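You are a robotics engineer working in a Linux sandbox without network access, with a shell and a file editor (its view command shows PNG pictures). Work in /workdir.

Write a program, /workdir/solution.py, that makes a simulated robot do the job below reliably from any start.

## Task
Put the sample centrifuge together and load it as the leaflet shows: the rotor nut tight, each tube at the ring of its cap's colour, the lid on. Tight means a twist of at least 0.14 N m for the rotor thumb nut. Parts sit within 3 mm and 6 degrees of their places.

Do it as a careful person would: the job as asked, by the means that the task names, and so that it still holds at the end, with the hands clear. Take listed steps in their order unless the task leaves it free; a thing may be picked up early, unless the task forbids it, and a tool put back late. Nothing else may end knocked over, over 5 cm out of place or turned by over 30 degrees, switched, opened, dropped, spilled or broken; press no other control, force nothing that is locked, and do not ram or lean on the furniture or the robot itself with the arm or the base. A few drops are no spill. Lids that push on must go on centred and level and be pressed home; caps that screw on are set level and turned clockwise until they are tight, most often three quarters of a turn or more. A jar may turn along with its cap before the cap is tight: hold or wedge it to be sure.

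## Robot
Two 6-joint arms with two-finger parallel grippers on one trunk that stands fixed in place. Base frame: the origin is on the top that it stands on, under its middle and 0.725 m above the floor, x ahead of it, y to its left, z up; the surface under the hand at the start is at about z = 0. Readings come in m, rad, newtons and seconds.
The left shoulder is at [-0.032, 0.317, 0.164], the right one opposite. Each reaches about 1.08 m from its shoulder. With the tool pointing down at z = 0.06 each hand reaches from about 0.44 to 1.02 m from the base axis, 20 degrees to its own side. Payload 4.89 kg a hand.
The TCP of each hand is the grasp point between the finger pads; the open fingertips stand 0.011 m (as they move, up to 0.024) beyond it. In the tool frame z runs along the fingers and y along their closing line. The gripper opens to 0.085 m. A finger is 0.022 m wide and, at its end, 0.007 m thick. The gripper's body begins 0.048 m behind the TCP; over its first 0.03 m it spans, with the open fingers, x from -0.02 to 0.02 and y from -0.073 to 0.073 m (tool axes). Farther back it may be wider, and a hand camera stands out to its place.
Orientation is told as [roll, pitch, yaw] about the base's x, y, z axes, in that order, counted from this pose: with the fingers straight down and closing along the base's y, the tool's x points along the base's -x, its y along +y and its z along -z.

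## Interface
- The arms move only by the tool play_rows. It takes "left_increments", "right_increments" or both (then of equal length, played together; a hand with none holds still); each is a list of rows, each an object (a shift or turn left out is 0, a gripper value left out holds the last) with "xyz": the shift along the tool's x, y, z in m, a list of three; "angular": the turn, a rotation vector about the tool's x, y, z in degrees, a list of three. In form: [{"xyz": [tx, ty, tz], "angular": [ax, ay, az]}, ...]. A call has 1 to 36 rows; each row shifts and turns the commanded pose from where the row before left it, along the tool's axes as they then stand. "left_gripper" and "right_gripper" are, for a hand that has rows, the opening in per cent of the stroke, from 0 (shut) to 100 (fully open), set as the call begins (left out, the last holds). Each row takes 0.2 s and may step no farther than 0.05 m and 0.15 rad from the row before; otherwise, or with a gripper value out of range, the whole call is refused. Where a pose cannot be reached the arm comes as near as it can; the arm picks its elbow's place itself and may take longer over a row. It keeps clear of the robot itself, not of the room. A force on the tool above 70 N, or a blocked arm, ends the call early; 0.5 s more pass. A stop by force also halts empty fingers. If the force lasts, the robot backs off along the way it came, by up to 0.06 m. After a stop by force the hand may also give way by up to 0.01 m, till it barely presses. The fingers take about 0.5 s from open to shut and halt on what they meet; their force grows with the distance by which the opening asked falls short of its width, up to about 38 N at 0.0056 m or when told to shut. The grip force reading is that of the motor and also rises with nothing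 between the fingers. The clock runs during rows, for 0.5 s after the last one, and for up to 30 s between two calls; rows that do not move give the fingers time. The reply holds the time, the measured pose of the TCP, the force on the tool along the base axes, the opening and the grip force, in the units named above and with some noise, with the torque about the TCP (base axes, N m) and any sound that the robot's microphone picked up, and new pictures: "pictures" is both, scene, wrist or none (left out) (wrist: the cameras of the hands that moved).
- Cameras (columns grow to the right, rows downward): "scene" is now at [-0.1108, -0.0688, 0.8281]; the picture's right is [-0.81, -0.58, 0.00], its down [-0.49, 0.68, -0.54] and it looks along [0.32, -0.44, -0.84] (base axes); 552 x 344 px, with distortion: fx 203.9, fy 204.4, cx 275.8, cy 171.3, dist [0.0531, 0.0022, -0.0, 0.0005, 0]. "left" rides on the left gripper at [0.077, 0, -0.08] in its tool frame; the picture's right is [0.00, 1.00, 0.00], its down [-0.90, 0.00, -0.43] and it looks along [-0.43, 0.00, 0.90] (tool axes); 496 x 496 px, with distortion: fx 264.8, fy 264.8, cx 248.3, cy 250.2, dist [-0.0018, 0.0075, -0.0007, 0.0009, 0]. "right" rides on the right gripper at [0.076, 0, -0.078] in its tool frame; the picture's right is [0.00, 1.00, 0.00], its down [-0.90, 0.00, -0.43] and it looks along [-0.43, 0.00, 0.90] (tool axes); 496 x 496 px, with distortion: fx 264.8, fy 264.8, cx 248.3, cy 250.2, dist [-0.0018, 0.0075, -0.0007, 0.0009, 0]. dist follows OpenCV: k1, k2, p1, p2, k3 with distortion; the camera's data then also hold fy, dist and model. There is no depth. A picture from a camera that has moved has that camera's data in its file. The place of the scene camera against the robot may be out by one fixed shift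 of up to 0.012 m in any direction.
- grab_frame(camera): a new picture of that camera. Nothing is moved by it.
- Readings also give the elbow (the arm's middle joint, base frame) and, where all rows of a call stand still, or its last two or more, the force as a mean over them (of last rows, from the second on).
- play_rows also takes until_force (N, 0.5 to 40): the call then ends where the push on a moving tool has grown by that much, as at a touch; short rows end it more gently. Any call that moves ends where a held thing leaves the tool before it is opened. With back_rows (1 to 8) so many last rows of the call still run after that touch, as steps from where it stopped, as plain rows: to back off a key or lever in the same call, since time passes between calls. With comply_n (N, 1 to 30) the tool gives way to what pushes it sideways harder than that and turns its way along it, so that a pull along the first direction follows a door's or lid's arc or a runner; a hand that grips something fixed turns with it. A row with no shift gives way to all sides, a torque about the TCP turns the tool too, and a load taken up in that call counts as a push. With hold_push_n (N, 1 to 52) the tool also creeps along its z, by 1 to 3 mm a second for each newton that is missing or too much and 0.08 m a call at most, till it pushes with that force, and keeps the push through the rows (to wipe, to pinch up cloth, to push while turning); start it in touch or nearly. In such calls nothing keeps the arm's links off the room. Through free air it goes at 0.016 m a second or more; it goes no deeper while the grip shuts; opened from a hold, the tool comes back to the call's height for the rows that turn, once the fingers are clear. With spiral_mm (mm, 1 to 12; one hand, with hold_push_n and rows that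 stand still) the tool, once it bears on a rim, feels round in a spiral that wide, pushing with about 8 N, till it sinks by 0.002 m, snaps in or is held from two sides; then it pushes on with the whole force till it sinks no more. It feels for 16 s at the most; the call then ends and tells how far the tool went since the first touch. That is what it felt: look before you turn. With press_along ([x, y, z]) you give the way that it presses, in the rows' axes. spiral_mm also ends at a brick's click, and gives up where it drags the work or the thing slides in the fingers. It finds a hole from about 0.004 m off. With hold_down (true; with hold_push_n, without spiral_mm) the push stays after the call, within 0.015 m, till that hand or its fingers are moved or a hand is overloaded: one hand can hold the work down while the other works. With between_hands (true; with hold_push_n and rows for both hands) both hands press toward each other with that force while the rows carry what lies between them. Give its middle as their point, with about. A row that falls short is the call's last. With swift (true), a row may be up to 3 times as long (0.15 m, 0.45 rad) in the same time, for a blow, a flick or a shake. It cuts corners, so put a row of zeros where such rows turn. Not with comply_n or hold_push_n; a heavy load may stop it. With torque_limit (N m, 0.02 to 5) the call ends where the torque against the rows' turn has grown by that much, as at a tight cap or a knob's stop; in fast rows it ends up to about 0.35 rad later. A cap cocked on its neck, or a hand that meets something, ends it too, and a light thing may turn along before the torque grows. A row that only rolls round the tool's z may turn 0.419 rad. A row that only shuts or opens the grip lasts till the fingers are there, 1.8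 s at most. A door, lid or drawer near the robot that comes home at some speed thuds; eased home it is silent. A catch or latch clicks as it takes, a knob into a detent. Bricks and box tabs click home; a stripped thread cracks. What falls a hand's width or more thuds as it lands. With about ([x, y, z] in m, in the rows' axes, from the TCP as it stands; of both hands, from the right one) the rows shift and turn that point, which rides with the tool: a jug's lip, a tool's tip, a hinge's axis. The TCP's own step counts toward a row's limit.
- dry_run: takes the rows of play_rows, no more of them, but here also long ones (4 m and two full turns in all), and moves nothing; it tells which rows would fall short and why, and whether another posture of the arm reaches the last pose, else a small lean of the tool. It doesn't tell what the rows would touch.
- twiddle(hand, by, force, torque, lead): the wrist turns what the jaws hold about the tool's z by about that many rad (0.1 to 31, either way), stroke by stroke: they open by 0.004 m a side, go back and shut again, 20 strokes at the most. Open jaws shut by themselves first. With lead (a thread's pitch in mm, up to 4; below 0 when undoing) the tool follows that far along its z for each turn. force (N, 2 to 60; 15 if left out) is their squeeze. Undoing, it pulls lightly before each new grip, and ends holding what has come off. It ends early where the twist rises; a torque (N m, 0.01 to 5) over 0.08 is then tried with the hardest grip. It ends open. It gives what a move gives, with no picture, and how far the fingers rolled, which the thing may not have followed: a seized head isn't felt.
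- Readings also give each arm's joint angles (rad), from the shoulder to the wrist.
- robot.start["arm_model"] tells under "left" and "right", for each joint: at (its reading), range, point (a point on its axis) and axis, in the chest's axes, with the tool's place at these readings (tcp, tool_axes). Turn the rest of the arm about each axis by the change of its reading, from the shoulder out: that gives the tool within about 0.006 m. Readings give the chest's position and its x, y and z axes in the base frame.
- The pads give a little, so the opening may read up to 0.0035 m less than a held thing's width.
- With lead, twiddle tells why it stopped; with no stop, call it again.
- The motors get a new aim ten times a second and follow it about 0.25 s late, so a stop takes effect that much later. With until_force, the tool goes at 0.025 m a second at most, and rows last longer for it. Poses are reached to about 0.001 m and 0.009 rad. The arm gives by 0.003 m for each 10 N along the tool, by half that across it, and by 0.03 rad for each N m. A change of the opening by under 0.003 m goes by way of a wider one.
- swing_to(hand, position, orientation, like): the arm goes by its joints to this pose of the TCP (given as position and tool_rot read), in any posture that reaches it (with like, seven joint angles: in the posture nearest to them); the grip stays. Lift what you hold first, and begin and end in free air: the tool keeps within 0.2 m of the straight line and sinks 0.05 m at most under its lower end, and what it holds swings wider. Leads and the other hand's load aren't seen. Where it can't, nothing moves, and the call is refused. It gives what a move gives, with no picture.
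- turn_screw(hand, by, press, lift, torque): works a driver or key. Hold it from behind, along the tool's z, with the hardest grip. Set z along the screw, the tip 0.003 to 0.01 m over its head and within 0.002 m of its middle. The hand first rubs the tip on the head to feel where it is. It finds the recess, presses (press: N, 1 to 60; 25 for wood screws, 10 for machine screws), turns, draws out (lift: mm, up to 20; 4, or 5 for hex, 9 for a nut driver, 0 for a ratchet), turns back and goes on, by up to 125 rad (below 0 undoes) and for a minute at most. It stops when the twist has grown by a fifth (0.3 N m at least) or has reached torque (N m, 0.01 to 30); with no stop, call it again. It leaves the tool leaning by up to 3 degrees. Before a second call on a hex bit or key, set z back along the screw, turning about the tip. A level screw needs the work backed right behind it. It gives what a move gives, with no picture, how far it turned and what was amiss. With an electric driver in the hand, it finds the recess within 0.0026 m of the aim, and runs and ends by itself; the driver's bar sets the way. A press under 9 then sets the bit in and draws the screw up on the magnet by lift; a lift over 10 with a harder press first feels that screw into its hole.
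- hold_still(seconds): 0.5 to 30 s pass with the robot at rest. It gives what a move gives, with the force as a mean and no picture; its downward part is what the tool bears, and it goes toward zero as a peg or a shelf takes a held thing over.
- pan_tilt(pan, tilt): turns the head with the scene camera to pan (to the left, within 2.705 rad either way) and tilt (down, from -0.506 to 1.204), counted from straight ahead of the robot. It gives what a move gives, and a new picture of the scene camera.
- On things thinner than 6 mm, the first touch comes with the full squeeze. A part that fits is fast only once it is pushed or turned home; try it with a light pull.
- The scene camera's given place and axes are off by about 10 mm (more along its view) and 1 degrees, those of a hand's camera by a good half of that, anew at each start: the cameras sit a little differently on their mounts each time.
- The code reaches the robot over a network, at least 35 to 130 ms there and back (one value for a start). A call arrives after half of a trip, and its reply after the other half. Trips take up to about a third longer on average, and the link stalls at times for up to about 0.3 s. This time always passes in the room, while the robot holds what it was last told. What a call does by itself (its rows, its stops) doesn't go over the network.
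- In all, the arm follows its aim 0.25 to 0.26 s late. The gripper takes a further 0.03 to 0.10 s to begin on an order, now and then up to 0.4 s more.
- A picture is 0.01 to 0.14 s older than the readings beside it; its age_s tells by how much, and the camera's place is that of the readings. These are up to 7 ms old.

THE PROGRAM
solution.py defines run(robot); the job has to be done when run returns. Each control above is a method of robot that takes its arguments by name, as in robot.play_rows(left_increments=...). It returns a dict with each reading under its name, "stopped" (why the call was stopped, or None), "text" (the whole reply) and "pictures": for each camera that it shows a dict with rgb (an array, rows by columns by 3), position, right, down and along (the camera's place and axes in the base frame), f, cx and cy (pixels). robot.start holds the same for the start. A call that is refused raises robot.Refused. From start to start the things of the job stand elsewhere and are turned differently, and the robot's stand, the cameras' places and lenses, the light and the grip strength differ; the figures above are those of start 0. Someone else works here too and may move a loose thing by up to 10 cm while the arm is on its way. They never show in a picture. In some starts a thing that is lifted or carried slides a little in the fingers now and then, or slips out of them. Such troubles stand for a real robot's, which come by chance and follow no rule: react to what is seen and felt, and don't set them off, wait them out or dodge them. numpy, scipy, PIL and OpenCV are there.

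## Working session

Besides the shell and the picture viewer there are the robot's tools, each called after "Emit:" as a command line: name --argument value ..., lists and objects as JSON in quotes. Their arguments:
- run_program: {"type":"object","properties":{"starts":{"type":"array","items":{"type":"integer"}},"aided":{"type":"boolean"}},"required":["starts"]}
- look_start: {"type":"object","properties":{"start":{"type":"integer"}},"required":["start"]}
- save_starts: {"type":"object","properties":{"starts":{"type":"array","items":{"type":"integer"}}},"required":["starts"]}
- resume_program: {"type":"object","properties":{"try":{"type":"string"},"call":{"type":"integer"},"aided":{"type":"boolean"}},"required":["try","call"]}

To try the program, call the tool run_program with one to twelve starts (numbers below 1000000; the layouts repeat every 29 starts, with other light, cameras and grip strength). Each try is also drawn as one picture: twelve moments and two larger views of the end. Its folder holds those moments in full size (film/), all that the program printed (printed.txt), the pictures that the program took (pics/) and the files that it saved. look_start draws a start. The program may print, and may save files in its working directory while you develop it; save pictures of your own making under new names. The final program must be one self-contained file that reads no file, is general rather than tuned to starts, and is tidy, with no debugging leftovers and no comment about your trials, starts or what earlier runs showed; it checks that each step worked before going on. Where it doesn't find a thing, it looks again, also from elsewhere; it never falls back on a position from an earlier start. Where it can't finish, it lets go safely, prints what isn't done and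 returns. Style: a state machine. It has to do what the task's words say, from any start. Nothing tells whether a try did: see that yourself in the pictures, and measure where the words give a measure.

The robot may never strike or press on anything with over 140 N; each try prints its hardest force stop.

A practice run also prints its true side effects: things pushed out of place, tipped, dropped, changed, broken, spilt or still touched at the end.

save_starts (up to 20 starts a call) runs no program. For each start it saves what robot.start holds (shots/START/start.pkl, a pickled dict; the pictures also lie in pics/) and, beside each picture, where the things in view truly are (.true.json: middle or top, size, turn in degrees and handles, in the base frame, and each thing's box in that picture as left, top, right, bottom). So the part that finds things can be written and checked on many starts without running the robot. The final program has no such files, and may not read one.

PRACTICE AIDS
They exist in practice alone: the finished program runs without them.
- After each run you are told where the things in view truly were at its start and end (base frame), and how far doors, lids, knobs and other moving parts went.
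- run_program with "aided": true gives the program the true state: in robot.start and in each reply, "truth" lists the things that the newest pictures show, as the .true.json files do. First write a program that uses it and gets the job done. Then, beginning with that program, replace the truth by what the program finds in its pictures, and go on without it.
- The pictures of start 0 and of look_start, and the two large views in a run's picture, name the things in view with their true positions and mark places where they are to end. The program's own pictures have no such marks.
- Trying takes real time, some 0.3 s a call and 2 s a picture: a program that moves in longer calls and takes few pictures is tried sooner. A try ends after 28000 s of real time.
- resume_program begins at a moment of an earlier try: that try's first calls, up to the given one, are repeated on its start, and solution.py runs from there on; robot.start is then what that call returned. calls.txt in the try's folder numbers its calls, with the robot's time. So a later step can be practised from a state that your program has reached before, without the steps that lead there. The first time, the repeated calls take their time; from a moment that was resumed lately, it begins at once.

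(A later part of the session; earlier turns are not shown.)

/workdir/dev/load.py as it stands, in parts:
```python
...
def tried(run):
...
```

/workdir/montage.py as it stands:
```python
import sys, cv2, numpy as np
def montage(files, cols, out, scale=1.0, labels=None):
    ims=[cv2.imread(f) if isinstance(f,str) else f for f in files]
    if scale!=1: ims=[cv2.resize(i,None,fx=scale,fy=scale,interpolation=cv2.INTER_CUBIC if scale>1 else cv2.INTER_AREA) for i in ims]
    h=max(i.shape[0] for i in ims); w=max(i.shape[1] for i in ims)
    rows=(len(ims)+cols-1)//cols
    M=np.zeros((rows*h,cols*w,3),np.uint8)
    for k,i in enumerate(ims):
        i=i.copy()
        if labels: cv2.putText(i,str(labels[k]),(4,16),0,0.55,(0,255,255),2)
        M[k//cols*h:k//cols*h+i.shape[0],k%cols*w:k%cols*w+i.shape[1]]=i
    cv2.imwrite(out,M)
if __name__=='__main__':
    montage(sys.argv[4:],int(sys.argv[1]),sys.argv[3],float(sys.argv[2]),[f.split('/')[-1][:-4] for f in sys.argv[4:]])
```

```bash
cd /workdir; cat src/h_job.py; cat dev/log.py dev/load.py dev/show.py dev/ed.py
```

```text
# ---------------------------------------------------------------- the job

class State(Enum):
    LOCATE = auto()
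    CALIBRATE = auto()
    MEASURE = auto()
    SURVEY = auto()
    CHOOSE = auto()
    SEARCH = auto()
    APPROACH = auto()
    GRIP = auto()
    SET_DOWN = auto()
    CARRY = auto()
    FIT = auto()
    TIGHTEN = auto()
    CHECK = auto()
    RECOVER = auto()
    FINISH = auto()
    END = auto()


class Step(NamedTuple):
    kind: Kind
    ring: int = 0

    def __str__(self):
        return f"{self.kind.name} {self.ring + 1}" if self.kind.count > 1 else self.kind.name


class Job:
    """The state machine. Each state is a method that returns the next state or raises Trouble."""
    PATIENCE = 12       # how often a state may come up within one step
    TWIST = 0.3         # N m for the nut, which needs 0.14

    def __init__(self, robot):
        self.room = Room()
        self.rig = Rig(robot, self.room)
        self.scout = Scout(self.rig)
        self.planner = Planner(self.scout)
        self.steps = [Step(kind, ring) for kind in KINDS[1:] for ring in range(kind.count)]
        self.visits = Counter()
        self.unseen = None
        self.calibrated = []
        self.rotor = None           # the rotor's place on the spindle
        self.ring_colours = []
        self.plan = None
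        self.hand = None
        self.held = None            # the held part's place in the tool frame
        self.goal = None
        self.tight = False          # whether the nut has taken the twist
        self.lost_at = None
        self.failed = None          # the state in which the last trouble came up

    def run(self):
        state = State.LOCATE
        while state is not State.END:
            self.visits[state] += 1
            if self.visits[state] > self.PATIENCE:
                state = State.FINISH
            try:
                state = getattr(self, state.name.lower())()
            except (Trouble, self.rig.robot.Refused) as trouble:
                print(f"{state.name.lower()}: {trouble}")
                self.failed, state = state, State.END if state is State.FINISH else State.RECOVER
        print("Not done: " + ", ".join(map(str, self.steps)) if self.steps else "Done: the centrifuge is loaded and shut.")

    @property
    def kind(self):
        return self.steps[0].kind

    @property
    def colour(self):
        return self.ring_colours[self.steps[0].ring] if self.kind is TUBE else ""

    def seat(self):
        """Where the present step's part belongs."""
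        kind, ring = self.steps[0]
        if kind is ROTOR:
            return Place.upright(self.room.base.xy, kind.sits, self.room.base.place.yaw)
        if kind in (BUCKET, TUBE):
            return Place.upright(self.rotor.at(ring_middles()[ring]), kind.sits, self.rotor.yaw + RING_ANGLES[ring])
        return Place.upright(self.rotor.origin, kind.sits)

    def on_bench(self, thing):
        room = self.room
        return apart(thing.xy, room.base.xy) > 0.09 and thing.xy[0] < room.back - 0.1 and thing.xy[1] > room.wall

    def holds(self):
        return abs(self.rig.width(self.hand) - self.kind.width) < 0.005

    def take_up(self, held):
        self.held = held
        self.rig.loads[self.hand] = NO_BALLS if held is None else balls_of(self.kind, held)

    def let_go(self, slack=SLACK):
        self.rig.play(self.hand, [], self.kind.width + slack, rest=3)
        self.take_up(None)

    # getting to know the bench

    def locate(self):
        """Find the rotor and the centrifuge roughly, with the cameras as they are given."""
        room, scout, start = self.room, self.scout, self.rig.robot.start
        if self.unseen is None:
            scene = start["pictures"]["scene"]
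            walls = side_wall([self.rig.view_of("right", start)]), side_wall([View(scene, camera_of(scene))])
            room.wall = walls[0] or (walls[1] or room.wall) + 0.03
        self.unseen = np.where(scout.cells[:, 1] < room.wall + 1.1, 1.0, 0.1)
        found = {thing.kind: thing for thing in scout.search({BASE: 1, ROTOR: 1}, self.unseen, 10)}
        if len(found) < 2:
            raise Trouble("the centrifuge and its rotor were not both found")
        room.base, room.things = found[BASE], [found[ROTOR]]
        room.clutter, room.back = 0.11, room.base.xy[0] + 0.38
        return State.CALIBRATE

    def calibrate(self):
        """Calibrate both hand cameras; after three rounds one has to do."""
        for hand in HANDS:
            if hand not in self.calibrated and self.scout.calibrate(hand, self.room.things[0].place):
                self.calibrated.append(hand)
        if len(self.calibrated) < (2 if self.visits[State.CALIBRATE] < 3 else 1):
            raise Trouble("the pictures of the rotor do not agree")
        self.scout.hands = self.calibrated
        return State.MEASURE

    def measure(self):
        """Measure the spindle and the turn of its tang."""
        room, scout = self.room, self.scout
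        fresh = self.visits[State.MEASURE] > 1 or self.plan is not None
        found = scout.search({BASE: 1}, scout.interest(room.base.xy, 0.15), 5, [] if fresh else scout.views)
        if not found:
            raise Trouble("the centrifuge was not found")
        room.base = found[0]
        room.base.place = scout.spindle()
        room.back = room.base.xy[0] + 0.39
        room.wall = side_wall([view for view in scout.views if view.hand in scout.hands]) or room.base.xy[1] - 0.545
        self.rig.stops = None
        return State.CHOOSE if self.plan else State.SURVEY

    def survey(self):
        """Map all the parts, as things to take and as things to keep clear of."""
        room, scout = self.room, self.scout
        unseen = np.maximum(self.unseen, 0.15) * scout.interest(room.base.xy, 0.56)
        found = scout.search({kind: kind.count for kind in KINDS[1:]}, unseen, 12, scout.views, self.on_bench)
        room.things = []
        for thing in found:
            room.add(thing)
        room.clutter = 0.045
        self.visits.clear()
        return State.CHOOSE

    # taking a part

    def candidates(self):
        return [thing for thing in self.room.things if (thing.kind, thing.colour) == (self.kind, self.colour)]

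    def choose(self):
        if not self.candidates():
            return State.SEARCH
        self.plan = self.planner.best(self.candidates(), self.seat())
        self.hand = self.plan.hand
        return State.APPROACH

    def search(self):
        """Look for a missing part: round where it was last, then all over the bench."""
        room, scout = self.room, self.scout
        near = self.lost_at is not None and self.visits[State.SEARCH] % 2
        unseen = scout.interest(self.lost_at, 0.13) if near else scout.interest(room.base.xy, 0.6)

        def accept(thing):
            return thing.colour == self.colour and self.on_bench(thing)

        for thing in scout.search({self.kind: 1}, unseen, 4 if near else 10, accept=accept):
            room.add(thing)
        return State.CHOOSE

    def approach(self):
        """Look at the part from just above it. The hand goes in only if the part is where the plan has it."""
        _, hand, thing, pose, _ = self.plan
        view = self.rig.look_from(hand, backed_off(pose), thing.kind.width + SLACK, [pose, lifted(pose, thing.kind)])
        self.scout.note(view)
        place, self.lost_at = self.scout.spot(view, thing), thing.xy
        self.room.remove(thing)
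        if place is None:
            return State.SEARCH
        moved, thing.place, thing.score = apart(place.origin, thing.xy), place, max(thing.score, 1.0)
        self.room.add(thing)
        feasible = moved < 0.006 and list(self.planner.grips(hand, thing, [pose.pitch], [pose.yaw]))
        if not feasible:
            return State.CHOOSE
        self.goal = feasible[0][1]
        return State.GRIP

    def grip(self):
        rig, hand, thing = self.rig, self.hand, self.plan.thing
        lag = (rig.aim[hand].origin - rig.pose(hand).p) * (0.8, 0.8, 0)
        if rig.slide(hand, self.goal.shifted(lag), 0.005, until_force=5, rest=1)["stopped"]:
            rig.slide(hand, backed_off(self.goal))
            raise Trouble(f"the fingers met something on their way to the {thing.kind.name}")
        before = rig.pose(hand)
        rig.play(hand, [], 0.0, rest=4)
        if not self.holds():
            self.let_go()
            rig.slide(hand, backed_off(self.goal))
            raise Trouble(f"the {thing.kind.name} was not between the fingers")
        self.room.remove(thing)
        self.take_up(held_as(thing, before._replace(p=rig.pose(hand).p)))
        if rig.slide(hand, lifted(self.goal, thing.kind), 0.015, rest=1)["stopped"] or not self.holds():
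            raise Trouble(f"the {thing.kind.name} did not come up")
        self.visits[State.CARRY] = self.visits[State.FIT] = 0
        return State.CARRY if self.plan.direct else State.SET_DOWN

    def look_at_load(self, poses, height):
        """Take the held part to this height over the first reachable of these poses, and measure how it sits."""
        for pose in poses:
            over = pose.shifted((height - self.held.carried_by(Place(pose.p, pose.axes)).origin[2]) * UP)
            try:
                view = self.rig.look_from(self.hand, over, then=[pose])
            except NoWay:
                continue
            if not self.holds():
                raise Trouble(f"the {self.kind.name} is no longer in the fingers")
            seen = in_hand(view, self.kind, self.held)
            if seen.match > 0.4:
                self.take_up(seen.place)
            elif height == CARRY_Z:
                raise Trouble(f"the {self.kind.name} does not show as it was taken")
            return pose, view
        raise NoWay(f"no way was found to put the {self.kind.name} down")

    def lower(self, pose, force):
        """Lower the hand till it touches or is just under this pose. Returns how far above the pose it is."""
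        reply = self.rig.slide(self.hand, pose.shifted(-0.001 * UP), 0.003, until_force=force, rest=1)
        if not self.holds():
            raise Trouble(f"the {self.kind.name} is no longer in the fingers: {reply['stopped']}")
        return self.rig.pose(self.hand).p[2] - pose.p[2]

    def set_down(self):
        """Stand the held part on the bench, to take it anew with a grip that serves at its seat."""
        rig, hand, kind = self.rig, self.hand, self.kind
        poses = self.planner.set_downs(hand, kind, self.held, self.seat())
        skipped = self.visits[State.SET_DOWN] - 1
        spot = self.held
        pose, _ = self.look_at_load(itertools.islice(poses, 3 * skipped, 3 * skipped + 8), 0.08)
        pose = put_pose(self.held, spot.carried_by(Place(pose.p, pose.axes)).origin, pose.yaw)
        rig.slide(hand, pose.shifted(0.05 * UP), 0.015)
        spare = min(0.03, fingertip_z(pose) - 0.001)
        if self.lower(pose.shifted(-spare * UP), 3) - spare > 0.01:
            raise Trouble("something lies where the part was to stand")
        place = self.held.carried_by(rig.frame(hand))
        self.let_go()
        self.room.add(Thing(kind, Place.upright(place.origin, 0.0, place.yaw), 1.0))
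        rig.slide(hand, backed_off(rig.pose(hand)), 0.015)
        return State.CHOOSE

    # fitting a part

    def carry(self):
        """Bring the part over its seat, and measure both in one picture."""
        kind = self.kind
        fits = sorted(self.planner.fits(self.hand, kind, self.held, self.seat()), key=lambda each: each[0])
        if kind is not TUBE and (not fits or self.visits[State.CARRY] > 3):
            return State.SET_DOWN
        retries = (self.visits[State.CARRY] - 1) % max(len(fits), 1)
        pose, view = self.look_at_load([pose for _, pose in fits[retries:] + fits[:retries]], CARRY_Z)
        if kind not in (ROTOR, LID):
            self.find_rotor(view)
        seat = self.seat()
        yaws = seat_yaws(kind, self.held, seat) if kind is ROTOR else [pose.yaw]
        self.goal = put_pose(self.held, seat.origin, min(yaws, key=lambda yaw: abs(wrap(yaw - pose.yaw))))
        if self.rig.gap(self.hand, self.goal, kind.width, skip=[self.room.base], low=True) < 0.002:
            raise Trouble(f"the {kind.name} sits too far askew in the fingers")
        return State.FIT

    def find_rotor(self, view):
        """Measure the mounted rotor anew; it has some play on the tang, and the centrifuge may have been moved."""
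        def measured(guess):
            return max((fit([view], ROTOR, guess.changed(np.array([0, 0, 0, 0, 0, turn])), (0.002, 0.002, 0, 0, 0, 0.03))
                        for turn in (0.0, 0.05, -0.05)), key=lambda each: each.match)

        seen = measured(self.rotor)
        if seen.match < 0.4:
            moved = [measured(Place.upright(thing.xy, ROTOR.sits, self.rotor.yaw + wrap(thing.place.yaw - self.rotor.yaw, math.pi)))
                     for thing in find(view, ROTOR, self.rotor.origin, 0.13, ROTOR.sits)[:1]]
            if not moved or moved[0].match < 0.6:
                raise Trouble("the rotor does not show where it was")
            seen = moved[0]
        self.rotor = seen.place
        self.room.base.place = self.room.base.place._replace(origin=point(seen.place.origin, 0.0))

    def fit(self):
        """Lower the part onto its seat, feeling for the hole or the tang where it catches."""
        rig, hand, kind, goal = self.rig, self.hand, self.kind, self.goal
        goal = goal.shifted(rig.settle(hand, goal.shifted((kind.enters - kind.sits + 0.004) * UP), self.held.origin))
        if kind is BUCKET:
            goal = goal.shifted(max(0.0, ROTOR_TOP + 0.0025 - fingertip_z(goal)) * UP)
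        push = {"press_along": (-UP @ goal.axes).tolist(), "hold_push_n": 9}
        short = self.lower(goal, 7)
        for turn in (0.0, 0.0, 0.06, -0.06) if kind is ROTOR else (0.0,):
            if short > 0.004:
                if turn:
                    rig.slide(hand, put_pose(self.held, self.seat().origin + (short + 0.003) * UP, goal.yaw + turn), 0.003)
                rig.play(hand, [], rest=5, spiral_mm=3, **push)
                short = self.lower(rig.pose(hand).at_height(goal.p[2]), 7)
        if short > 0.004:
            raise Trouble(f"the {kind.name} stays {1000 * short:.0f} mm above its seat")
        if kind is LID:
            rig.play(hand, [], rest=6, **push)
            rig.slide(hand, rig.pose(hand).at_height(goal.p[2] + short))
        self.let_go(0.012)
        rig.slide(hand, rig.pose(hand).shifted(0.075 * UP), 0.015)
        self.tight = False
        return State.CHECK

    def tighten(self):
        """Spin the nut down with the wrist till it takes the twist."""
        rig = self.rig
        middle = point(self.rotor.origin, NUT_TIGHT + 0.0075 + TIP)
        turns = []
        for hand in self.scout.hands:
            gaps = [rig.gap(hand, Pose(middle, yaw), 0.05, skip=[self.room.base], low=True) for yaw in YAWS]
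            turns += [(self.planner.strain(hand, Pose(middle, yaw), gap) + np.mean(np.less(gaps, 0)) * 3, hand, yaw)
                      for yaw, gap in zip(YAWS, gaps) if gap > Rig.SAFE]
        if not turns:
            raise Trouble("no hand reaches the nut")
        _, self.hand, yaw = min(turns)
        pose = Pose(middle, yaw)
        self.find_rotor(rig.look_from(self.hand, pose.shifted(0.07 * UP), NUT.width + SLACK, [pose]))
        pose = Pose(point(self.rotor.origin, middle[2]), yaw)
        pose = pose.shifted(rig.settle(self.hand, pose.shifted(0.025 * UP)))
        for _ in range(6):
            if rig.slide(self.hand, pose, 0.005, until_force=6)["stopped"]:
                raise Trouble("the fingers met something beside the nut")
            reply = rig.call("twiddle", self.hand, hand=self.hand, by=25, force=15, torque=self.TWIST, lead=1.25)
            if rig.width(self.hand) < NUT.width:
                raise Trouble("the nut is not between the fingers")
            if "twist" in (reply["stopped"] or ""):
                rig.slide(self.hand, rig.pose(self.hand).shifted(0.07 * UP), 0.015)
                self.tight, self.visits[State.CHECK] = True, 0
                return State.CHECK
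            pose = Pose(point(rig.pose(self.hand).p, middle[2]), rig.pose(self.hand).yaw)
        raise Trouble("the nut turns without getting tight")

    def check(self):
        """See in a picture that the part is home."""
        kind, seat = self.kind, self.seat()
        views = self.scout.views_over(self.hand, seat.at(kind.height * UP), self.visits[State.CHECK] > 1)
        if kind is ROTOR:
            home = self.check_rotor(views[0])
        else:
            if kind is not LID:
                self.find_rotor(views[0])
            heights = [kind.sits] if kind is not NUT else [NUT_TIGHT] if self.tight else np.linspace(NUT.sits, NUT_TIGHT, 3)
            home = any(is_home(views, kind, Place.upright(self.seat().origin, z), self.colour) for z in heights)
        if not home:
            self.tight = False
            raise Trouble(f"the {kind.name} does not show in its place")
        if kind is NUT and not self.tight:
            return State.TIGHTEN
        if kind is LID:
            self.room.add(Thing(LID, seat, 1.0))
        self.steps.pop(0)
        self.visits.clear()
        self.lost_at = None
        return State.CHOOSE if self.steps else State.FINISH

    def check_rotor(self, view):
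        """Whether the rotor sits level and low on the spindle. Reads the colours of its rings."""
        for thing in find(view, ROTOR, self.room.base.xy, 0.01, ROTOR.sits)[:1]:
            seen = fit([view], ROTOR, thing.place, (0.002, 0.002, 0.004, 0.03, 0.03, 0.05))
            if seen.match > 0.6 and abs(seen.place.origin[2] - ROTOR.sits) < 0.003:
                self.rotor = Place.upright(seen.place.origin, ROTOR.sits, seen.place.yaw)
                rims = [band(view, self.rotor.at(middle), 0.0145, 0.0165) for middle in ring_middles()]
                shares = [[tinted(rim, colour).mean() for colour in COLOURS] for rim in rims]
                self.ring_colours = [COLOURS[index] for index in linear_sum_assignment(
                    np.repeat(shares, 2, axis=1), maximize=True)[1] // 2]
                return True
        return False

    # trouble and the end

    def rise(self):
        """Lift the working hand straight up, clear of what it was at."""
        rig, hand = self.rig, self.hand
        pose = rig.pose(hand)
        lowest = min([pose.p[2] - TIP, *(placed(rig.loads[hand], pose)[:, 2] - 0.01)])
        for rise in np.arange(CARRY_Z - lowest, 0.0, -0.02):
            if rig.gap(hand, pose.shifted(rise * UP), rig.width(hand)) > Rig.SAFE:
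                rig.slide(hand, pose.shifted(rise * UP), 0.015, rest=1)
                break

    def recover(self):
        """Get clear, see what the fingers hold, and take up the step again from there."""
        self.visits[State.RECOVER] -= 1
        if self.failed in (State.LOCATE, State.CALIBRATE):
            return State.LOCATE
        if self.failed in (State.MEASURE, State.SURVEY) or self.hand is None:
            return self.failed
        if self.failed is State.RECOVER:
            return State.FINISH
        dropped = self.held is not None and not self.holds()
        if dropped:
            self.lost_at = self.rig.pose(self.hand).p[:2]
            self.let_go()
        self.rise()
        if self.held is not None:
            return State.SET_DOWN if self.failed is State.SET_DOWN else State.CARRY
        if self.failed is State.TIGHTEN or self.failed is State.CHECK and self.visits[State.CHECK] % 2:
            return State.CHECK
        if self.failed in (State.APPROACH, State.GRIP):
            self.plan.thing.failures.append((self.hand, self.plan.pose))
        return State.SEARCH if dropped or self.failed is State.CHECK else State.CHOOSE

    def finish(self):
        """Put down what is still held, and take both hands clear."""
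        rig = self.rig
        if self.held is not None:
            self.visits[State.SET_DOWN] = 1
            self.set_down()
        for hand in HANDS:
            if rig.pose(hand).p[2] < 0.33:
                for pose in itertools.islice(rig.rests_clear_of(hand, rig.balls(rig.other(hand))), 5):
                    path = rig.route(hand, pose, rig.width(hand), rig.balls(rig.other(hand)))
                    if path:
                        rig.follow(hand, path)
                        break
        return State.END


def run(robot):
    Job(robot).run()


import pickle, time, traceback
np.set_printoptions(precision=4, suppress=True, linewidth=200)
class Tap:
    def __init__(s, robot, out):
        s._r, s._out, s.n, s.start, s.Refused, s.t = robot, out, 0, robot.start, robot.Refused, 0
    def __getattr__(s, name):
        def call(**kw):
            rep = getattr(s._r, name)(**kw); s.n += 1; s.t = rep.get('time', s.t); s.last = rep
            if name == 'dry_run':
                s.n -= 0
                if 'short' in rep['text']: s._out.write(f"    #{s.n} dry {rep['text'][:250]}\n")
                return rep
            h = kw.get('hand') or ('left' if 'left_increments' in kw else 'right')
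            odd = [l for l in rep['text'].split('\n') if not l.startswith(('left_', 'right_', 'chest', 'head', 'time', 'truth', 'left joints', 'right joints')) and 'picture' not in l[:40] and l.strip()]
            if any(w in ' '.join(odd) for w in ('leant', 'struck', 'thud', 'heard', 'sound', 'left the', 'blocked', 'above 70')): print(f'#{s.n}', ' | '.join(odd)[:140])
            opts = {k: v for k, v in kw.items() if not k.endswith('increments') and k not in ('pictures', 'press_along')}
            s._out.write(f"    #{s.n} {h[0]} {len(kw.get(h + '_increments', []))} {opts or ''} p{np.array(rep[h + '_position'])} r{np.round(rep[h + '_tool_rot'], 3)} w{rep[h + '_width']} F{rep[h + '_force']} e{np.round(1000 * (rep[h + '_position'] - s.rig.aim[h][0]), 1)} {' | '.join(odd)[:330]}\n")
            return rep
        return call
def run(robot):
    out = open('log.txt', 'w'); tap = Tap(robot, out); job = Job(tap); tap.rig = job.rig; views = []; now = {}
    def say(*a): out.write(' '.join(str(x) for x in a) + '\n'); out.flush()
    orig = job.rig.view_of
    def view_of(hand, reply):
        v = orig(hand, reply)
        views.append(dict(n=tap.n, hand=hand, tool=tuple(v.tool), given=tuple(v.given), opening=v.opening, mount=v.mount, state=now.get('state'), step=now.get('step'),
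                          held=None if job.held is None else tuple(job.held), rotor=None if job.rotor is None else tuple(job.rotor), truth=reply.get('truth'),
                          thing=job.plan and tuple(job.plan.thing.place), picture={k: x for k, x in v.picture.items() if k != 'rgb'}, screens=v.screens))
        return v
    job.rig.view_of = view_of
    def wrapped(name):
        f = getattr(job, name)
        def g():
            now['state'], now['step'] = name, str(job.steps[0]) if job.steps else ''
            say(f'{name.upper()} [{now["step"]}] #{tap.n} t={tap.t:.0f} cpu={time.process_time():.0f}')
            try: r = f()
            except Exception as e:
                say('  TROUBLE', e); raise
            if name in ('locate', 'measure', 'survey', 'search'):
                say('  wall', job.room.wall, 'base', job.room.base.place.origin, job.room.base.place.yaw, [(t.kind.name, t.colour, *np.round(t.xy, 3).tolist(), round(t.score, 2)) for t in job.room.things])
            if name == 'calibrate': say('  mounts', job.rig.mounts)
            if name == 'choose' and r is State.APPROACH: p = job.plan; say('  plan', round(p.cost, 2), p.hand, p.thing.xy, p.thing.colour, round(p.pose.yaw, 2), p.pose.pitch, p.direct)
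            return r
        return g
    for st in State:
        if st is not State.END: setattr(job, st.name.lower(), wrapped(st.name.lower()))
    G = globals(); fit0, in_hand0 = G['fit'], G['in_hand']
    def fit1(vs, kind, place, *a, **k):
        r = fit0(vs, kind, place, *a, **k)
        if now.get('state') in ('approach', 'carry', 'check', 'tighten') and not now.get('quiet'):
            if kind is not ROTOR or r.match < 0.7 or now.get('step') == 'rotor': say('  fit', kind.name, r.place.origin, 'd', np.round(1000 * (r.place.origin - place.origin), 1), 'yaw %.3f' % r.place.yaw, 'match %.2f shown %.2f' % (r.match, r.shown))
        return r
    def in_hand1(view, kind, held):
        now['quiet'] = True; r = in_hand0(view, kind, held); now['quiet'] = False
        d = np.round(1000 * (r.place.at(kind.hold * UP) - held.at(kind.hold * UP)), 1); turn = np.round(Rotation.from_matrix(r.place.axes @ held.axes.T).as_rotvec(), 3)
        say('  in_hand', kind.name, 'd', d, 'turn', turn, 'match %.2f' % r.match)
        if np.abs(d).max() > 2.5 or np.abs(turn).max() > 0.05: print(f'#{tap.n} slid', kind.name, d, turn[1], '%.2f' % r.match)
        return r
    G['fit'], G['in_hand'] = fit1, in_hand1
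    try: job.run()
    except Exception: print(traceback.format_exc()[-900:])
    finally:
        G['fit'], G['in_hand'] = fit0, in_hand0
        say('END', tap.n, tap.t); print('calls', tap.n, 'time', tap.t, 'pics', len(views), 'cpu', round(time.process_time()))
        pickle.dump(views, open('views.pkl', 'wb')); out.close()
import pickle,glob,sys,os
for f in sorted(glob.glob('/workdir/src/[a-z]*_*.py')): exec(compile(open(f).read(),f,'exec'))
sys.path.insert(0,'/workdir')
from montage import montage
np.set_printoptions(precision=4,suppress=True,linewidth=160)
def surveys():
    for f in sorted(glob.glob('/workdir/runs/00[89]_start*/log.pkl'),key=lambda f:int(f.split('start')[1].split('/')[0])):
        log,T,wall=pickle.load(open(f,'rb'))
        yield int(f.split('start')[1].split('/')[0]),[(h,View(p,camera_of(p),tool=Place(*tool),opening=op)) for h,p,tool,op,tr in log],T,wall
def bgr(v): return np.clip((v.rgb if hasattr(v,'rgb') else v)[...,::-1]*128,0,255).astype(np.uint8)
def tried(run):
    d=glob.glob(f'/workdir/runs/{run}')[0]; out=[]; lens={}
    files=sorted((f for f in glob.glob(d+'/pics/*.png') if not os.path.basename(f).startswith('000') and 'scene' not in f),key=lambda f:int(os.path.basename(f).split('_')[0]))
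    ms=[m for m in pickle.load(open(d+'/views.pkl','rb')) if m['n']]
    import json
    pos=[np.array(json.load(open(f[:-4]+'.json'))['position']) for f in files]; k=-1
    for m in ms:
        k=next(j for j in range(k+1,len(files)) if np.abs(pos[j]-m['picture']['position']).max()<3e-4); f=files[k]
        tool=Place(*m['tool'])
        if 'given' not in m: lens.setdefault(m['hand'],camera_of(m['picture']).within(tool))
        v=View(dict(m['picture'],rgb=cv2.imread(f)[...,::-1]),Place(*m['given']) if 'given' in m else lens[m['hand']].carried_by(tool),m['mount'],tool,m['opening'],m['hand'],m['screens']); v.m=m; v.file=f; out.append(v)
    if lens:
        mf=d+'/mounts.pkl'
        if not os.path.exists(mf):
            ms={}
            for h in HANDS:
                c=[v for v in out if v.hand==h and v.m['state']=='calibrate'][-6:]
                t=[t for v in c for t in v.m['truth'] if t['name']=='rotor'][0]
                ms[h]=mount_from(c,Place.upright(t['centre'],0))
            pickle.dump(ms,open(mf,'wb'))
        ms=pickle.load(open(mf,'rb'))
        for v in out: v.remount(ms[v.hand])
    return out
def draw(v,kind,place,im=None,col=(0,255,0),scale=1):
    im=cv2.resize(bgr(v),None,fx=scale,fy=scale,interpolation=cv2.INTER_CUBIC) if im is None else im
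    pts,_=outline(kind,(v.eye-place.origin)@place.axes)
    for u in v.project(place.at(pts)): cv2.circle(im,tuple(np.rint((u+.5)*scale-.5).astype(int).tolist()),0 if scale<2 else 1,col,-1)
    return im
from load import *
run=sys.argv[1]; ns=[int(a) for a in sys.argv[3:]]; cols=int(sys.argv[2])
vs={v.m['n']:v for v in tried(run)}
ims=[]
for n in ns:
    im=bgr(vs[n]).copy(); cv2.putText(im,f"{n} {vs[n].m['state']} {vs[n].m['step']}",(5,20),0,0.6,(0,255,255),2); ims.append(im)
while len(ims)%cols: ims.append(np.zeros_like(ims[0]))
cv2.imwrite('/workdir/m.png',np.vstack([np.hstack(ims[i:i+cols]) for i in range(0,len(ims),cols)]))
def sub(f,a,b,n=1):
    f='/workdir/src/'+f+'.py' if '/' not in f else f
    s=open(f).read(); assert a in s,(f,a); open(f,'w').write(s.replace(a,b) if n==0 else s.replace(a,b,n))
def between(f,a,b,new):
    f='/workdir/src/'+f+'.py' if '/' not in f else f
    s=open(f).read(); i=s.index(a); j=len(s) if b is None else s.index(b,i); open(f,'w').write(s[:i]+new+s[j:])
```

```bash
cd /workdir; ls runs | tail -20; grep -v '^    #' runs/022_start36/log.txt | cut -c1-900 | head -150
```

```text
012_start9
013_start2
014_start2
015_start2
016_start2
017_start2
018_start2
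019_start3
020_start2
020_start9
021_start2
021_start22
021_start23
021_start3
022_start32
022_start35
022_start36
022_start37
022_start39
022_start51
LOCATE [rotor] #0 t=0 cpu=2
  wall -0.5360000000000003 base [0.2838 0.0098 0.    ] 0.0 [('rotor', '', 0.217, 0.223, 0.56)]
CALIBRATE [rotor] #2 t=8 cpu=4
  mounts {'left': array([-0.0022,  0.0045,  0.0003,  0.0013,  0.0008, -0.0044]), 'right': array([-0.007 , -0.0043, -0.    ,  0.0024,  0.0037, -0.0011])}
MEASURE [rotor] #28 t=83 cpu=13
  wall -0.5349817611757537 base [ 0.2799  0.01   -0.0002] 1.546481353965404 [('rotor', '', 0.217, 0.223, 0.56)]
SURVEY [rotor] #33 t=106 cpu=20
  wall -0.5349817611757537 base [ 0.2799  0.01   -0.0002] 1.546481353965404 [('rotor', '', 0.214, 0.226, 5.42), ('washer', '', 0.119, 0.091, 4.17), ('nut', '', 0.19, 0.362, 3.85), ('bucket', '', 0.402, -0.188, 2.1), ('bucket', '', 0.42, -0.071, 1.84), ('bucket', '', 0.124, -0.117, 1.76), ('bucket', '', 0.417, -0.262, 1.3), ('bucket', '', 0.054, -0.143, 1.19), ('bucket', '', 0.459, -0.425, 0.88), ('tube', 'yellow', 0.297, -0.186, 2.56), ('tube', 'blue', 0.292, -0.145, 2.29), ('tube', 'red', 0.306, -0.267, 1.77), ('tube', 'blue', 0.302, -0.227, 1.64), ('tube', 'yellow', 0.312, -0.308, 1.52), ('tube', 'red', 0.317, -0.348, 1.28), ('lid', '', 0.458, 0.256, 0.77)]
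CHOOSE [rotor] #44 t=177 cpu=66
  plan 1.86 right [0.2135 0.2261]  1.31 0.0 True
APPROACH [rotor] #44 t=177 cpu=71
  fit rotor [0.2138 0.226  0.    ] d [ 0.2 -0.1  0. ] yaw -1.254 match 0.97 shown 0.95
GRIP [rotor] #47 t=197 cpu=72
CARRY [rotor] #50 t=204 cpu=72
  in_hand rotor d [ 0.4  0.  -0.3] turn [-0.001 -0.001 -0.002] match 0.91
FIT [rotor] #52 t=207 cpu=72
CHECK [rotor] #58 t=220 cpu=72
  fit rotor [0.2805 0.01   0.1033] d [-1.9 -2.5  0.3] yaw 1.548 match 0.95 shown 1.00
CHOOSE [washer] #59 t=221 cpu=72
  plan 0.45 left [0.1195 0.0907]  -0.52 0.0 True
APPROACH [washer] #59 t=221 cpu=74
  fit washer [0.1196 0.0906 0.    ] d [ 0.1 -0.1  0. ] yaw 0.000 match 0.96 shown 1.00
GRIP [washer] #62 t=230 cpu=75
CARRY [washer] #65 t=237 cpu=75
  in_hand washer d [-0.4  0.2  0.4] turn [-0.001  0.029  0.   ] match 0.74
FIT [washer] #68 t=241 cpu=76
CHECK [washer] #75 t=252 cpu=76
  fit washer [0.2802 0.0093 0.129 ] d [-0.1 -0.7  0. ] yaw 0.000 match 0.69 shown 1.00
CHOOSE [nut] #76 t=254 cpu=76
  plan 10.06 left [0.1898 0.3618]  -0.79 0.6 False
APPROACH [nut] #76 t=254 cpu=81
  fit nut [0.1898 0.3615 0.    ] d [-0.  -0.3  0. ] yaw 0.000 match 0.64 shown 1.00
GRIP [nut] #78 t=263 cpu=82
SET_DOWN [nut] #81 t=271 cpu=82
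  in_hand nut d [-2.4 -0.2  3.8] turn [-0.    -0.116 -0.   ] match 0.81
CHOOSE [nut] #87 t=285 cpu=83
  plan 0.01 left [0.159  0.1799]  -0.52 0.0 True
APPROACH [nut] #87 t=285 cpu=85
  fit nut [0.1583 0.1803 0.    ] d [0.3 0.4 0. ] yaw 0.000 match 0.98 shown 1.00
GRIP [nut] #89 t=291 cpu=86
CARRY [nut] #92 t=298 cpu=86
  in_hand nut d [-0.4  0.2  0.5] turn [0.001 0.021 0.   ] match 0.88
FIT [nut] #94 t=302 cpu=86
CHECK [nut] #103 t=315 cpu=86
  fit nut [0.2798 0.0104 0.146 ] d [-0.3  0.3  0. ] yaw 0.000 match 0.82 shown 1.00
TIGHTEN [nut] #104 t=316 cpu=86
CHECK [nut] #117 t=488 cpu=87
  fit nut [0.2801 0.0105 0.138 ] d [-0.1  0.4  0. ] yaw 0.000 match 0.81 shown 1.00
CHOOSE [bucket 1] #118 t=489 cpu=87
  plan 1.43 right [ 0.4165 -0.2617]  0.0 0.0 True
APPROACH [bucket 1] #118 t=489 cpu=89
  fit bucket [ 0.4164 -0.2625  0.    ] d [0.1 0.3 0. ] yaw 0.000 match 0.91 shown 1.00
GRIP [bucket 1] #120 t=494 cpu=89
CARRY [bucket 1] #123 t=502 cpu=89
  in_hand bucket d [0.7 0.  0.2] turn [-0.015  0.002  0.   ] match 0.99
FIT [bucket 1] #127 t=514 cpu=91
CHECK [bucket 1] #134 t=527 cpu=91
  fit bucket [0.2324 0.0107 0.0575] d [-0.6  0.4  0. ] yaw 0.000 match 1.00 shown 1.00
CHOOSE [bucket 2] #135 t=528 cpu=91
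  plan 1.27 right [ 0.402  -0.1875]  0.26 0.0 True
APPROACH [bucket 2] #135 t=528 cpu=93
  fit bucket [ 0.4019 -0.188   0.    ] d [ 0.1 -0.3  0. ] yaw 0.000 match 0.77 shown 1.00
GRIP [bucket 2] #137 t=538 cpu=93
CARRY [bucket 2] #140 t=545 cpu=93
  in_hand bucket d [-0.6 -0.1  0.5] turn [ 0.027  0.001 -0.   ] match 0.91
FIT [bucket 2] #142 t=548 cpu=94
CHECK [bucket 2] #148 t=561 cpu=94
  fit bucket [0.3268 0.011  0.0575] d [-0.1  0.5  0. ] yaw 0.000 match 0.95 shown 1.00
CHOOSE [bucket 3] #149 t=563 cpu=94
  plan 1.41 right [ 0.4196 -0.0706]  0.26 0.0 True
APPROACH [bucket 3] #149 t=563 cpu=95
  fit bucket [ 0.4194 -0.0707  0.    ] d [0. 0. 0.] yaw 0.000 match 0.89 shown 1.00
GRIP [bucket 3] #151 t=567 cpu=95
CARRY [bucket 3] #154 t=574 cpu=95
  in_hand bucket d [-0.4 -0.   0.2] turn [ 0.045 -0.004 -0.   ] match 0.79
FIT [bucket 3] #156 t=579 cpu=96
CHECK [bucket 3] #163 t=594 cpu=96
  fit rotor [0.2799 0.0096 0.103 ] d [-0.  -0.2  0. ] yaw 1.502 match 0.37 shown 1.00
  fit bucket [0.2535 0.0491 0.0575] d [-0.6  0.2  0. ] yaw 0.000 match 0.95 shown 1.00
CHOOSE [bucket 4] #164 t=595 cpu=96
  plan 2.38 left [ 0.1238 -0.1175]  -1.31 0.0 True
APPROACH [bucket 4] #164 t=595 cpu=98
  fit bucket [ 0.1238 -0.1175  0.    ] d [0.2 0.2 0. ] yaw 0.000 match 0.75 shown 1.00
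GRIP [bucket 4] #167 t=602 cpu=98
CARRY [bucket 4] #170 t=610 cpu=98
  in_hand bucket d [-1.5  0.2  1.4] turn [ 0.022  0.007 -0.   ] match 0.70
FIT [bucket 4] #173 t=614 cpu=100
CHECK [bucket 4] #180 t=629 cpu=100
  fit bucket [ 0.3054 -0.0287  0.0575] d [0.1 0.4 0. ] yaw 0.000 match 0.55 shown 1.00
CHOOSE [bucket 5] #181 t=630 cpu=100
  plan 4.83 left [ 0.0535 -0.1433]  -1.31 0.35 True
APPROACH [bucket 5] #181 t=630 cpu=103
  fit bucket [ 0.0533 -0.1437  0.    ] d [-0.2 -0.4  0. ] yaw 0.000 match 0.54 shown 1.00
  fit bucket [ 0.0517 -0.1404  0.    ] d [-0.8 -0.2  0. ] yaw 0.000 match 0.32 shown 1.00
  fit bucket [ 0.0524 -0.1434  0.    ] d [ 1.9 -0.1  0. ] yaw 0.000 match 0.37 shown 1.00
  fit bucket [ 0.0563 -0.1433  0.    ] d [-0.2 -0.1  0. ] yaw 0.000 match 0.20 shown 1.00
  fit bucket [ 0.0551 -0.1473  0.    ] d [ 0.6 -1.   0. ] yaw 0.000 match 0.22 shown 1.00
  fit bucket [ 0.0489 -0.045   0.    ] d [-0.4  0.5  0. ] yaw 0.000 match 0.16 shown 1.00
SEARCH [bucket 5] #184 t=642 cpu=104
  wall -0.5349817611757537 base [0.2799 0.0104 0.    ] 1.546481353965404 [('bucket', '', 0.459, -0.425, 0.88), ('tube', 'yellow', 0.297, -0.186, 2.56), ('tube', 'blue', 0.292, -0.145, 2.29), ('tube', 'red', 0.306, -0.267, 1.77), ('tube', 'blue', 0.302, -0.227, 1.64), ('tube', 'yellow', 0.312, -0.308, 1.52), ('tube', 'red', 0.317, -0.348, 1.28), ('lid', '', 0.458, 0.256, 0.77), ('bucket', '', 0.458, -0.425, 0.94)]
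CHOOSE [bucket 5] #196 t=672 cpu=110
  plan 12.03 right [ 0.4588 -0.4248]  1.57 0.26 True
APPROACH [bucket 5] #196 t=672 cpu=115
  fit bucket [ 0.4578 -0.4244  0.    ] d [-0.1  0.4  0. ] yaw 0.000 match 0.85 shown 1.00
  fit bucket [ 0.4594 -0.4289  0.    ] d [ 0.6 -0.   0. ] yaw 0.000 match 0.53 shown 1.00
  fit bucket [ 0.4578 -0.4244  0.    ] d [-0.1 -2.6  0. ] yaw 0.000 match 0.85 shown 1.00
  fit bucket [ 0.454  -0.4254  0.    ] d [-0.8  0.5  0. ] yaw 0.000 match 0.25 shown 1.00
  fit bucket [ 0.4601 -0.4235  0.    ] d [-0.7 -0.6  0. ] yaw 0.000 match 0.34 shown 1.00
GRIP [bucket 5] #198 t=680 cpu=115
CARRY [bucket 5] #201 t=688 cpu=115
  in_hand bucket d [ 0.5 -0.1 -0.3] turn [ 0.011 -0.008  0.003] match 0.88
  fit rotor [0.2801 0.0104 0.103 ] d [ 0.2  0.  -0. ] yaw 1.615 match 0.70 shown 0.56
  fit rotor [0.2801 0.0104 0.103 ] d [ 0.2 -0.   0. ] yaw 1.614 match 0.69 shown 0.57
FIT [bucket 5] #204 t=695 cpu=117
CHECK [bucket 5] #211 t=709 cpu=117
  fit bucket [ 0.2592 -0.0306  0.0575] d [0.3 0.4 0. ] yaw 0.000 match 0.84 shown 1.00
CHOOSE [bucket 6] #212 t=710 cpu=117
  plan 5.37 right [ 0.4576 -0.425 ]  1.57 0.35 True
APPROACH [bucket 6] #212 t=710 cpu=117
  fit bucket [ 0.4626 -0.43    0.    ] d [0. 0. 0.] yaw 0.000 match 0.00 shown 1.00
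  fit bucket [ 0.4626 -0.426   0.    ] d [0. 0. 0.] yaw 0.000 match 0.00 shown 1.00
  fit bucket [ 0.4626 -0.422   0.    ] d [0. 0. 0.] yaw 0.000 match 0.00 shown 1.00
  fit bucket [ 0.4596 -0.43    0.    ] d [0. 0. 0.] yaw 0.000 match 0.00 shown 1.00
  fit bucket [ 0.4596 -0.421   0.    ] d [0. 0. 0.] yaw 0.000 match 0.00 shown 1.00
  fit bucket [ 0.4843 -0.387   0.    ] d [-0.1  0.2  0. ] yaw 0.000 match 0.20 shown 0.61
  fit bucket [ 0.3624 -0.402   0.    ] d [0.1 0.1 0. ] yaw 0.000 match 0.25 shown 0.69
SEARCH [bucket 6] #214 t=715 cpu=118
  wall -0.5349817611757537 base [0.2805 0.0108 0.    ] 1.546481353965404 [('tube', 'yellow', 0.297, -0.186, 2.56), ('tube', 'blue', 0.292, -0.145, 2.29), ('tube', 'red', 0.306, -0.267, 1.77), ('tube', 'blue', 0.302, -0.227, 1.64), ('tube', 'yellow', 0.312, -0.308, 1.52), ('tube', 'red', 0.317, -0.348, 1.28), ('lid', '', 0.458, 0.256, 0.77), ('bucket', '', 0.499, -0.069, 0.18)]
CHOOSE [bucket 6] #224 t=740 cpu=122
  plan 4.23 right [ 0.4991 -0.0688]  0.52 0.0 True
APPROACH [bucket 6] #224 t=740 cpu=124
  fit bucket [ 0.5018 -0.0656  0.    ] d [-0.1 -0.6  0. ] yaw 0.000 match 0.41 shown 1.00
GRIP [bucket 6] #227 t=750 cpu=125
  TROUBLE the fingers met something on their way to the bucket
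RECOVER [bucket 6] #229 t=755 cpu=125
CHOOSE [bucket 6] #230 t=756 cpu=125
  plan 1.41 left [ 0.5018 -0.0656]  -0.52 0.0 True
APPROACH [bucket 6] #230 t=756 cpu=125
  fit bucket [ 0.5065 -0.0607  0.    ] d [-0.3 -0.1  0. ] yaw 0.000 match 0.29 shown 1.00
  fit bucket [ 0.5077 -0.0642  0.    ] d [ 0.9 -0.6  0. ] yaw 0.000 match 0.28 shown 1.00
  fit bucket [ 0.5043 -0.06    0.    ] d [0.5 0.6 0. ] yaw 0.000 match 0.28 shown 1.00
  fit bucket [ 0.5065 -0.0688  0.    ] d [-0.3 -0.2  0. ] yaw 0.000 match 0.27 shown 1.00
  fit bucket [ 0.5041 -0.0642  0.    ] d [ 0.3 -0.6  0. ] yaw 0.000 match 0.15 shown 1.00
  fit bucket [ 0.5143 -0.0607  0.    ] d [-0.3  0.1  0. ] yaw 0.000 match 0.30 shown 1.00
  fit bucket [ 0.5137 -0.0503  0.    ] d [0.1 0.6 0. ] yaw 0.000 match 0.32 shown 1.00
  fit bucket [ 0.5825 -0.099   0.    ] d [-0.1 -0.2  0. ] yaw 0.000 match 0.17 shown 1.00
  fit bucket [ 0.5143 -0.0397  0.    ] d [-0.3  0.1  0. ] yaw 0.000 match 0.30 shown 1.00
SEARCH [bucket 6] #233 t=762 cpu=126
  wall -0.5349817611757537 base [0.2805 0.0108 0.    ] 1.546481353965404 [('tube', 'yellow', 0.297, -0.186, 2.56), ('tube', 'blue', 0.292, -0.145, 2.29), ('tube', 'red', 0.306, -0.267, 1.77), ('tube', 'blue', 0.302, -0.227, 1.64), ('tube', 'yellow', 0.312, -0.308, 1.52), ('tube', 'red', 0.317, -0.348, 1.28), ('lid', '', 0.458, 0.256, 0.77), ('bucket', '', 0.053, -0.143, 0.55)]
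CHOOSE [bucket 6] #259 t=844 cpu=136
```

```bash
cd /workdir; grep -v '^    #' runs/022_start36/log.txt | cut -c1-200 | sed -n 150,200p; cd dev; python3 show.py 022_start36 3 184 227 233; python3 - <<'E'
from load import *
vs=tried('022_start36')
print([(v.m['n'],v.m['state']) for v in vs if v.m['n']>180])
E
```

```text
CHOOSE [bucket 6] #259 t=844 cpu=136
  plan 7.08 left [ 0.0534 -0.1427]  -0.52 0.26 True
APPROACH [bucket 6] #259 t=844 cpu=141
  fit bucket [ 0.0527 -0.1437  0.    ] d [0.3 0.  0. ] yaw 0.000 match 0.65 shown 1.00
  fit bucket [ 0.05   -0.1407  0.    ] d [-0.4  0.   0. ] yaw 0.000 match 0.36 shown 1.00
  fit bucket [ 0.0542 -0.1428  0.    ] d [-1.2 -0.1  0. ] yaw 0.000 match 0.35 shown 1.00
  fit bucket [ 0.0491 -0.1426  0.    ] d [-0.3  1.1  0. ] yaw 0.000 match 0.37 shown 1.00
  fit bucket [ 0.0528 -0.1395  0.    ] d [-0.6  0.1  0. ] yaw 0.000 match 0.33 shown 1.00
  fit bucket [ 0.0396 -0.0494  0.    ] d [-0.6  0.5  0. ] yaw 0.000 match 0.23 shown 1.00
SEARCH [bucket 6] #262 t=858 cpu=142
  wall -0.5349817611757537 base [0.2805 0.0108 0.    ] 1.546481353965404 [('tube', 'yellow', 0.297, -0.186, 2.56), ('tube', 'blue', 0.292, -0.145, 2.29), ('tube', 'red', 0.306, -0.267, 1.77), ('tube',
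CHOOSE [bucket 6] #273 t=879 cpu=146
  plan 7.08 left [ 0.0533 -0.1435]  -1.83 0.26 True
APPROACH [bucket 6] #273 t=879 cpu=151
  fit bucket [ 0.0533 -0.1436  0.    ] d [-0.  -0.1  0. ] yaw 0.000 match 0.62 shown 1.00
  fit bucket [ 0.0542 -0.1479  0.    ] d [ 0.9 -0.4  0. ] yaw 0.000 match 0.28 shown 1.00
  fit bucket [ 0.054  -0.1406  0.    ] d [ 0.7 -0.1  0. ] yaw 0.000 match 0.24 shown 1.00
  fit bucket [ 0.0507 -0.1474  0.    ] d [0.3 1.1 0. ] yaw 0.000 match 0.27 shown 1.00
  fit bucket [ 0.056  -0.1468  0.    ] d [-0.3 -0.3  0. ] yaw 0.000 match 0.33 shown 1.00
  fit bucket [ 0.0838 -0.0362  0.    ] d [-0.3 -0.6  0. ] yaw 0.000 match 0.07 shown 1.00
SEARCH [bucket 6] #275 t=892 cpu=152
  wall -0.5349817611757537 base [0.2805 0.0108 0.    ] 1.546481353965404 [('tube', 'yellow', 0.297, -0.186, 2.56), ('tube', 'blue', 0.292, -0.145, 2.29), ('tube', 'red', 0.306, -0.267, 1.77), ('tube',
CHOOSE [bucket 6] #301 t=983 cpu=164
  plan 4.38 left [0.3066 0.7425]  1.31 0.0 True
APPROACH [bucket 6] #301 t=983 cpu=165
  fit bucket [0.3028 0.7383 0.    ] d [-0.8  0.8  0. ] yaw 0.000 match 0.09 shown 1.00
  fit bucket [0.3011 0.7416 0.    ] d [-0.4  1.2  0. ] yaw 0.000 match 0.10 shown 1.00
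  fit bucket [0.3121 0.7464 0.    ] d [ 0.6 -0.1  0. ] yaw 0.000 match 0.07 shown 1.00
  fit bucket [0.3066 0.7374 0.    ] d [ 0.1 -0.1  0. ] yaw 0.000 match 0.06 shown 1.00
  fit bucket [0.3009 0.7421 0.    ] d [-0.7 -1.4  0. ] yaw 0.000 match 0.06 shown 1.00
  fit bucket [0.3825 0.6631 0.    ] d [ 1.1 -0.2  0. ] yaw 0.000 match 0.25 shown 1.00
  fit bucket [0.3207 0.7483 0.    ] d [-0.6  1.1  0. ] yaw 0.000 match 0.23 shown 1.00
  fit bucket [0.2876 0.6924 0.    ] d [0.2 0.2 0. ] yaw 0.000 match 0.29 shown 1.00
  fit bucket [0.2948 0.7462 0.    ] d [0.5 1.  0. ] yaw 0.000 match 0.10 shown 1.00
SEARCH [bucket 6] #303 t=987 cpu=165
  wall -0.5349817611757537 base [0.2805 0.0108 0.    ] 1.546481353965404 [('tube', 'yellow', 0.297, -0.186, 2.56), ('tube', 'blue', 0.292, -0.145, 2.29), ('tube', 'red', 0.306, -0.267, 1.77), ('tube',
CHOOSE [bucket 6] #313 t=1017 cpu=168
  plan 4.39 left [0.3427 0.7539]  1.31 0.0 True
APPROACH [bucket 6] #313 t=1017 cpu=169
  fit bucket [0.3381 0.7484 0.    ] d [ 0.4 -0.5  0. ] yaw 0.000 match 0.10 shown 1.00
  fit bucket [0.3381 0.7524 0.    ] d [0.4 0.5 0. ] yaw 0.000 match 0.11 shown 1.00
  fit bucket [0.3473 0.7583 0.    ] d [-0.4 -0.6  0. ] yaw 0.000 match 0.13 shown 1.00
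  fit bucket [0.3385 0.7551 0.    ] d [0.8 0.1 0. ] yaw 0.000 match 0.11 shown 1.00
  fit bucket [0.3471 0.7555 0.    ] d [-0.6 -0.5  0. ] yaw 0.000 match 0.17 shown 1.00
  fit bucket [0.3307 0.7501 0.    ] d [1.2 0.4 0. ] yaw 0.000 match 0.20 shown 1.00
  fit bucket [0.3902 0.6657 0.    ] d [0.7 0.  0. ] yaw 0.000 match 0.26 shown 1.00
  fit bucket [0.294  0.6947 0.    ] d [-0.5  1.   0. ] yaw 0.000 match 0.20 shown 1.00
SEARCH [bucket 6] #315 t=1024 cpu=169
  wall -0.5349817611757537 base [0.2805 0.0108 0.    ] 1.546481353965404 [('tube', 'yellow', 0.297, -0.186, 2.56), ('tube', 'blue', 0.292, -0.145, 2.29), ('tube', 'red', 0.306, -0.267, 1.77), ('tube',
CHOOSE [bucket 6] #343 t=1119 cpu=179
  plan 4.38 left [0.308  0.7427]  1.31 0.0 True
[(181, 'check'), (184, 'approach'), (187, 'search'), (190, 'search'), (193, 'search'), (196, 'search'), (198, 'approach'), (204, 'carry'), (212, 'check'), (214, 'approach'), (216, 'search'), (219, 'search'), (222, 'search'), (224, 'search'), (227, 'approach'), (233, 'approach'), (236, 'search'), (239, 'search'), (242, 'search'), (244, 'search'), (246, 'search'), (249, 'search'), (251, 'search'), (254, 'search'), (257, 'search'), (259, 'search'), (262, 'approach'), (265, 'search'), (268, 'search'), (270, 'search'), (273, 'search'), (275, 'approach'), (277, 'search'), (280, 'search'), (283, 'search'), (285, 'search'), (287, 'search'), (290, 'search'), (292, 'search'), (295, 'search'), (298, 'search'), (301, 'search'), (303, 'approach'), (305, 'search'), (307, 'search'), (310, 'search'), (313, 'search'), (315, 'approach'), (319, 'search'), (322, 'search'), (325, 'search'), (327, 'search'), (329, 'search'), (332, 'search'), (334, 'search'), (337, 'search'), (340, 'search'), (343, 'search'), (345, 'approach'), (347, 'search'), (349, 'search'),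 (351, 'search'), (353, 'search'), (355, 'approach'), (359, 'search'), (362, 'search'), (365, 'search'), (367, 'search'), (369, 'search'), (372, 'search'), (375, 'search'), (377, 'search'), (380, 'search'), (382, 'search'), (384, 'approach'), (386, 'search'), (388, 'search'), (390, 'search'), (392, 'search'), (394, 'approach'), (398, 'search'), (401, 'search'), (404, 'search'), (406, 'search'), (409, 'search'), (412, 'search'), (415, 'search'), (417, 'search'), (420, 'search'), (423, 'search'), (426, 'approach'), (428, 'search'), (430, 'search'), (432, 'search'), (434, 'search')]
```

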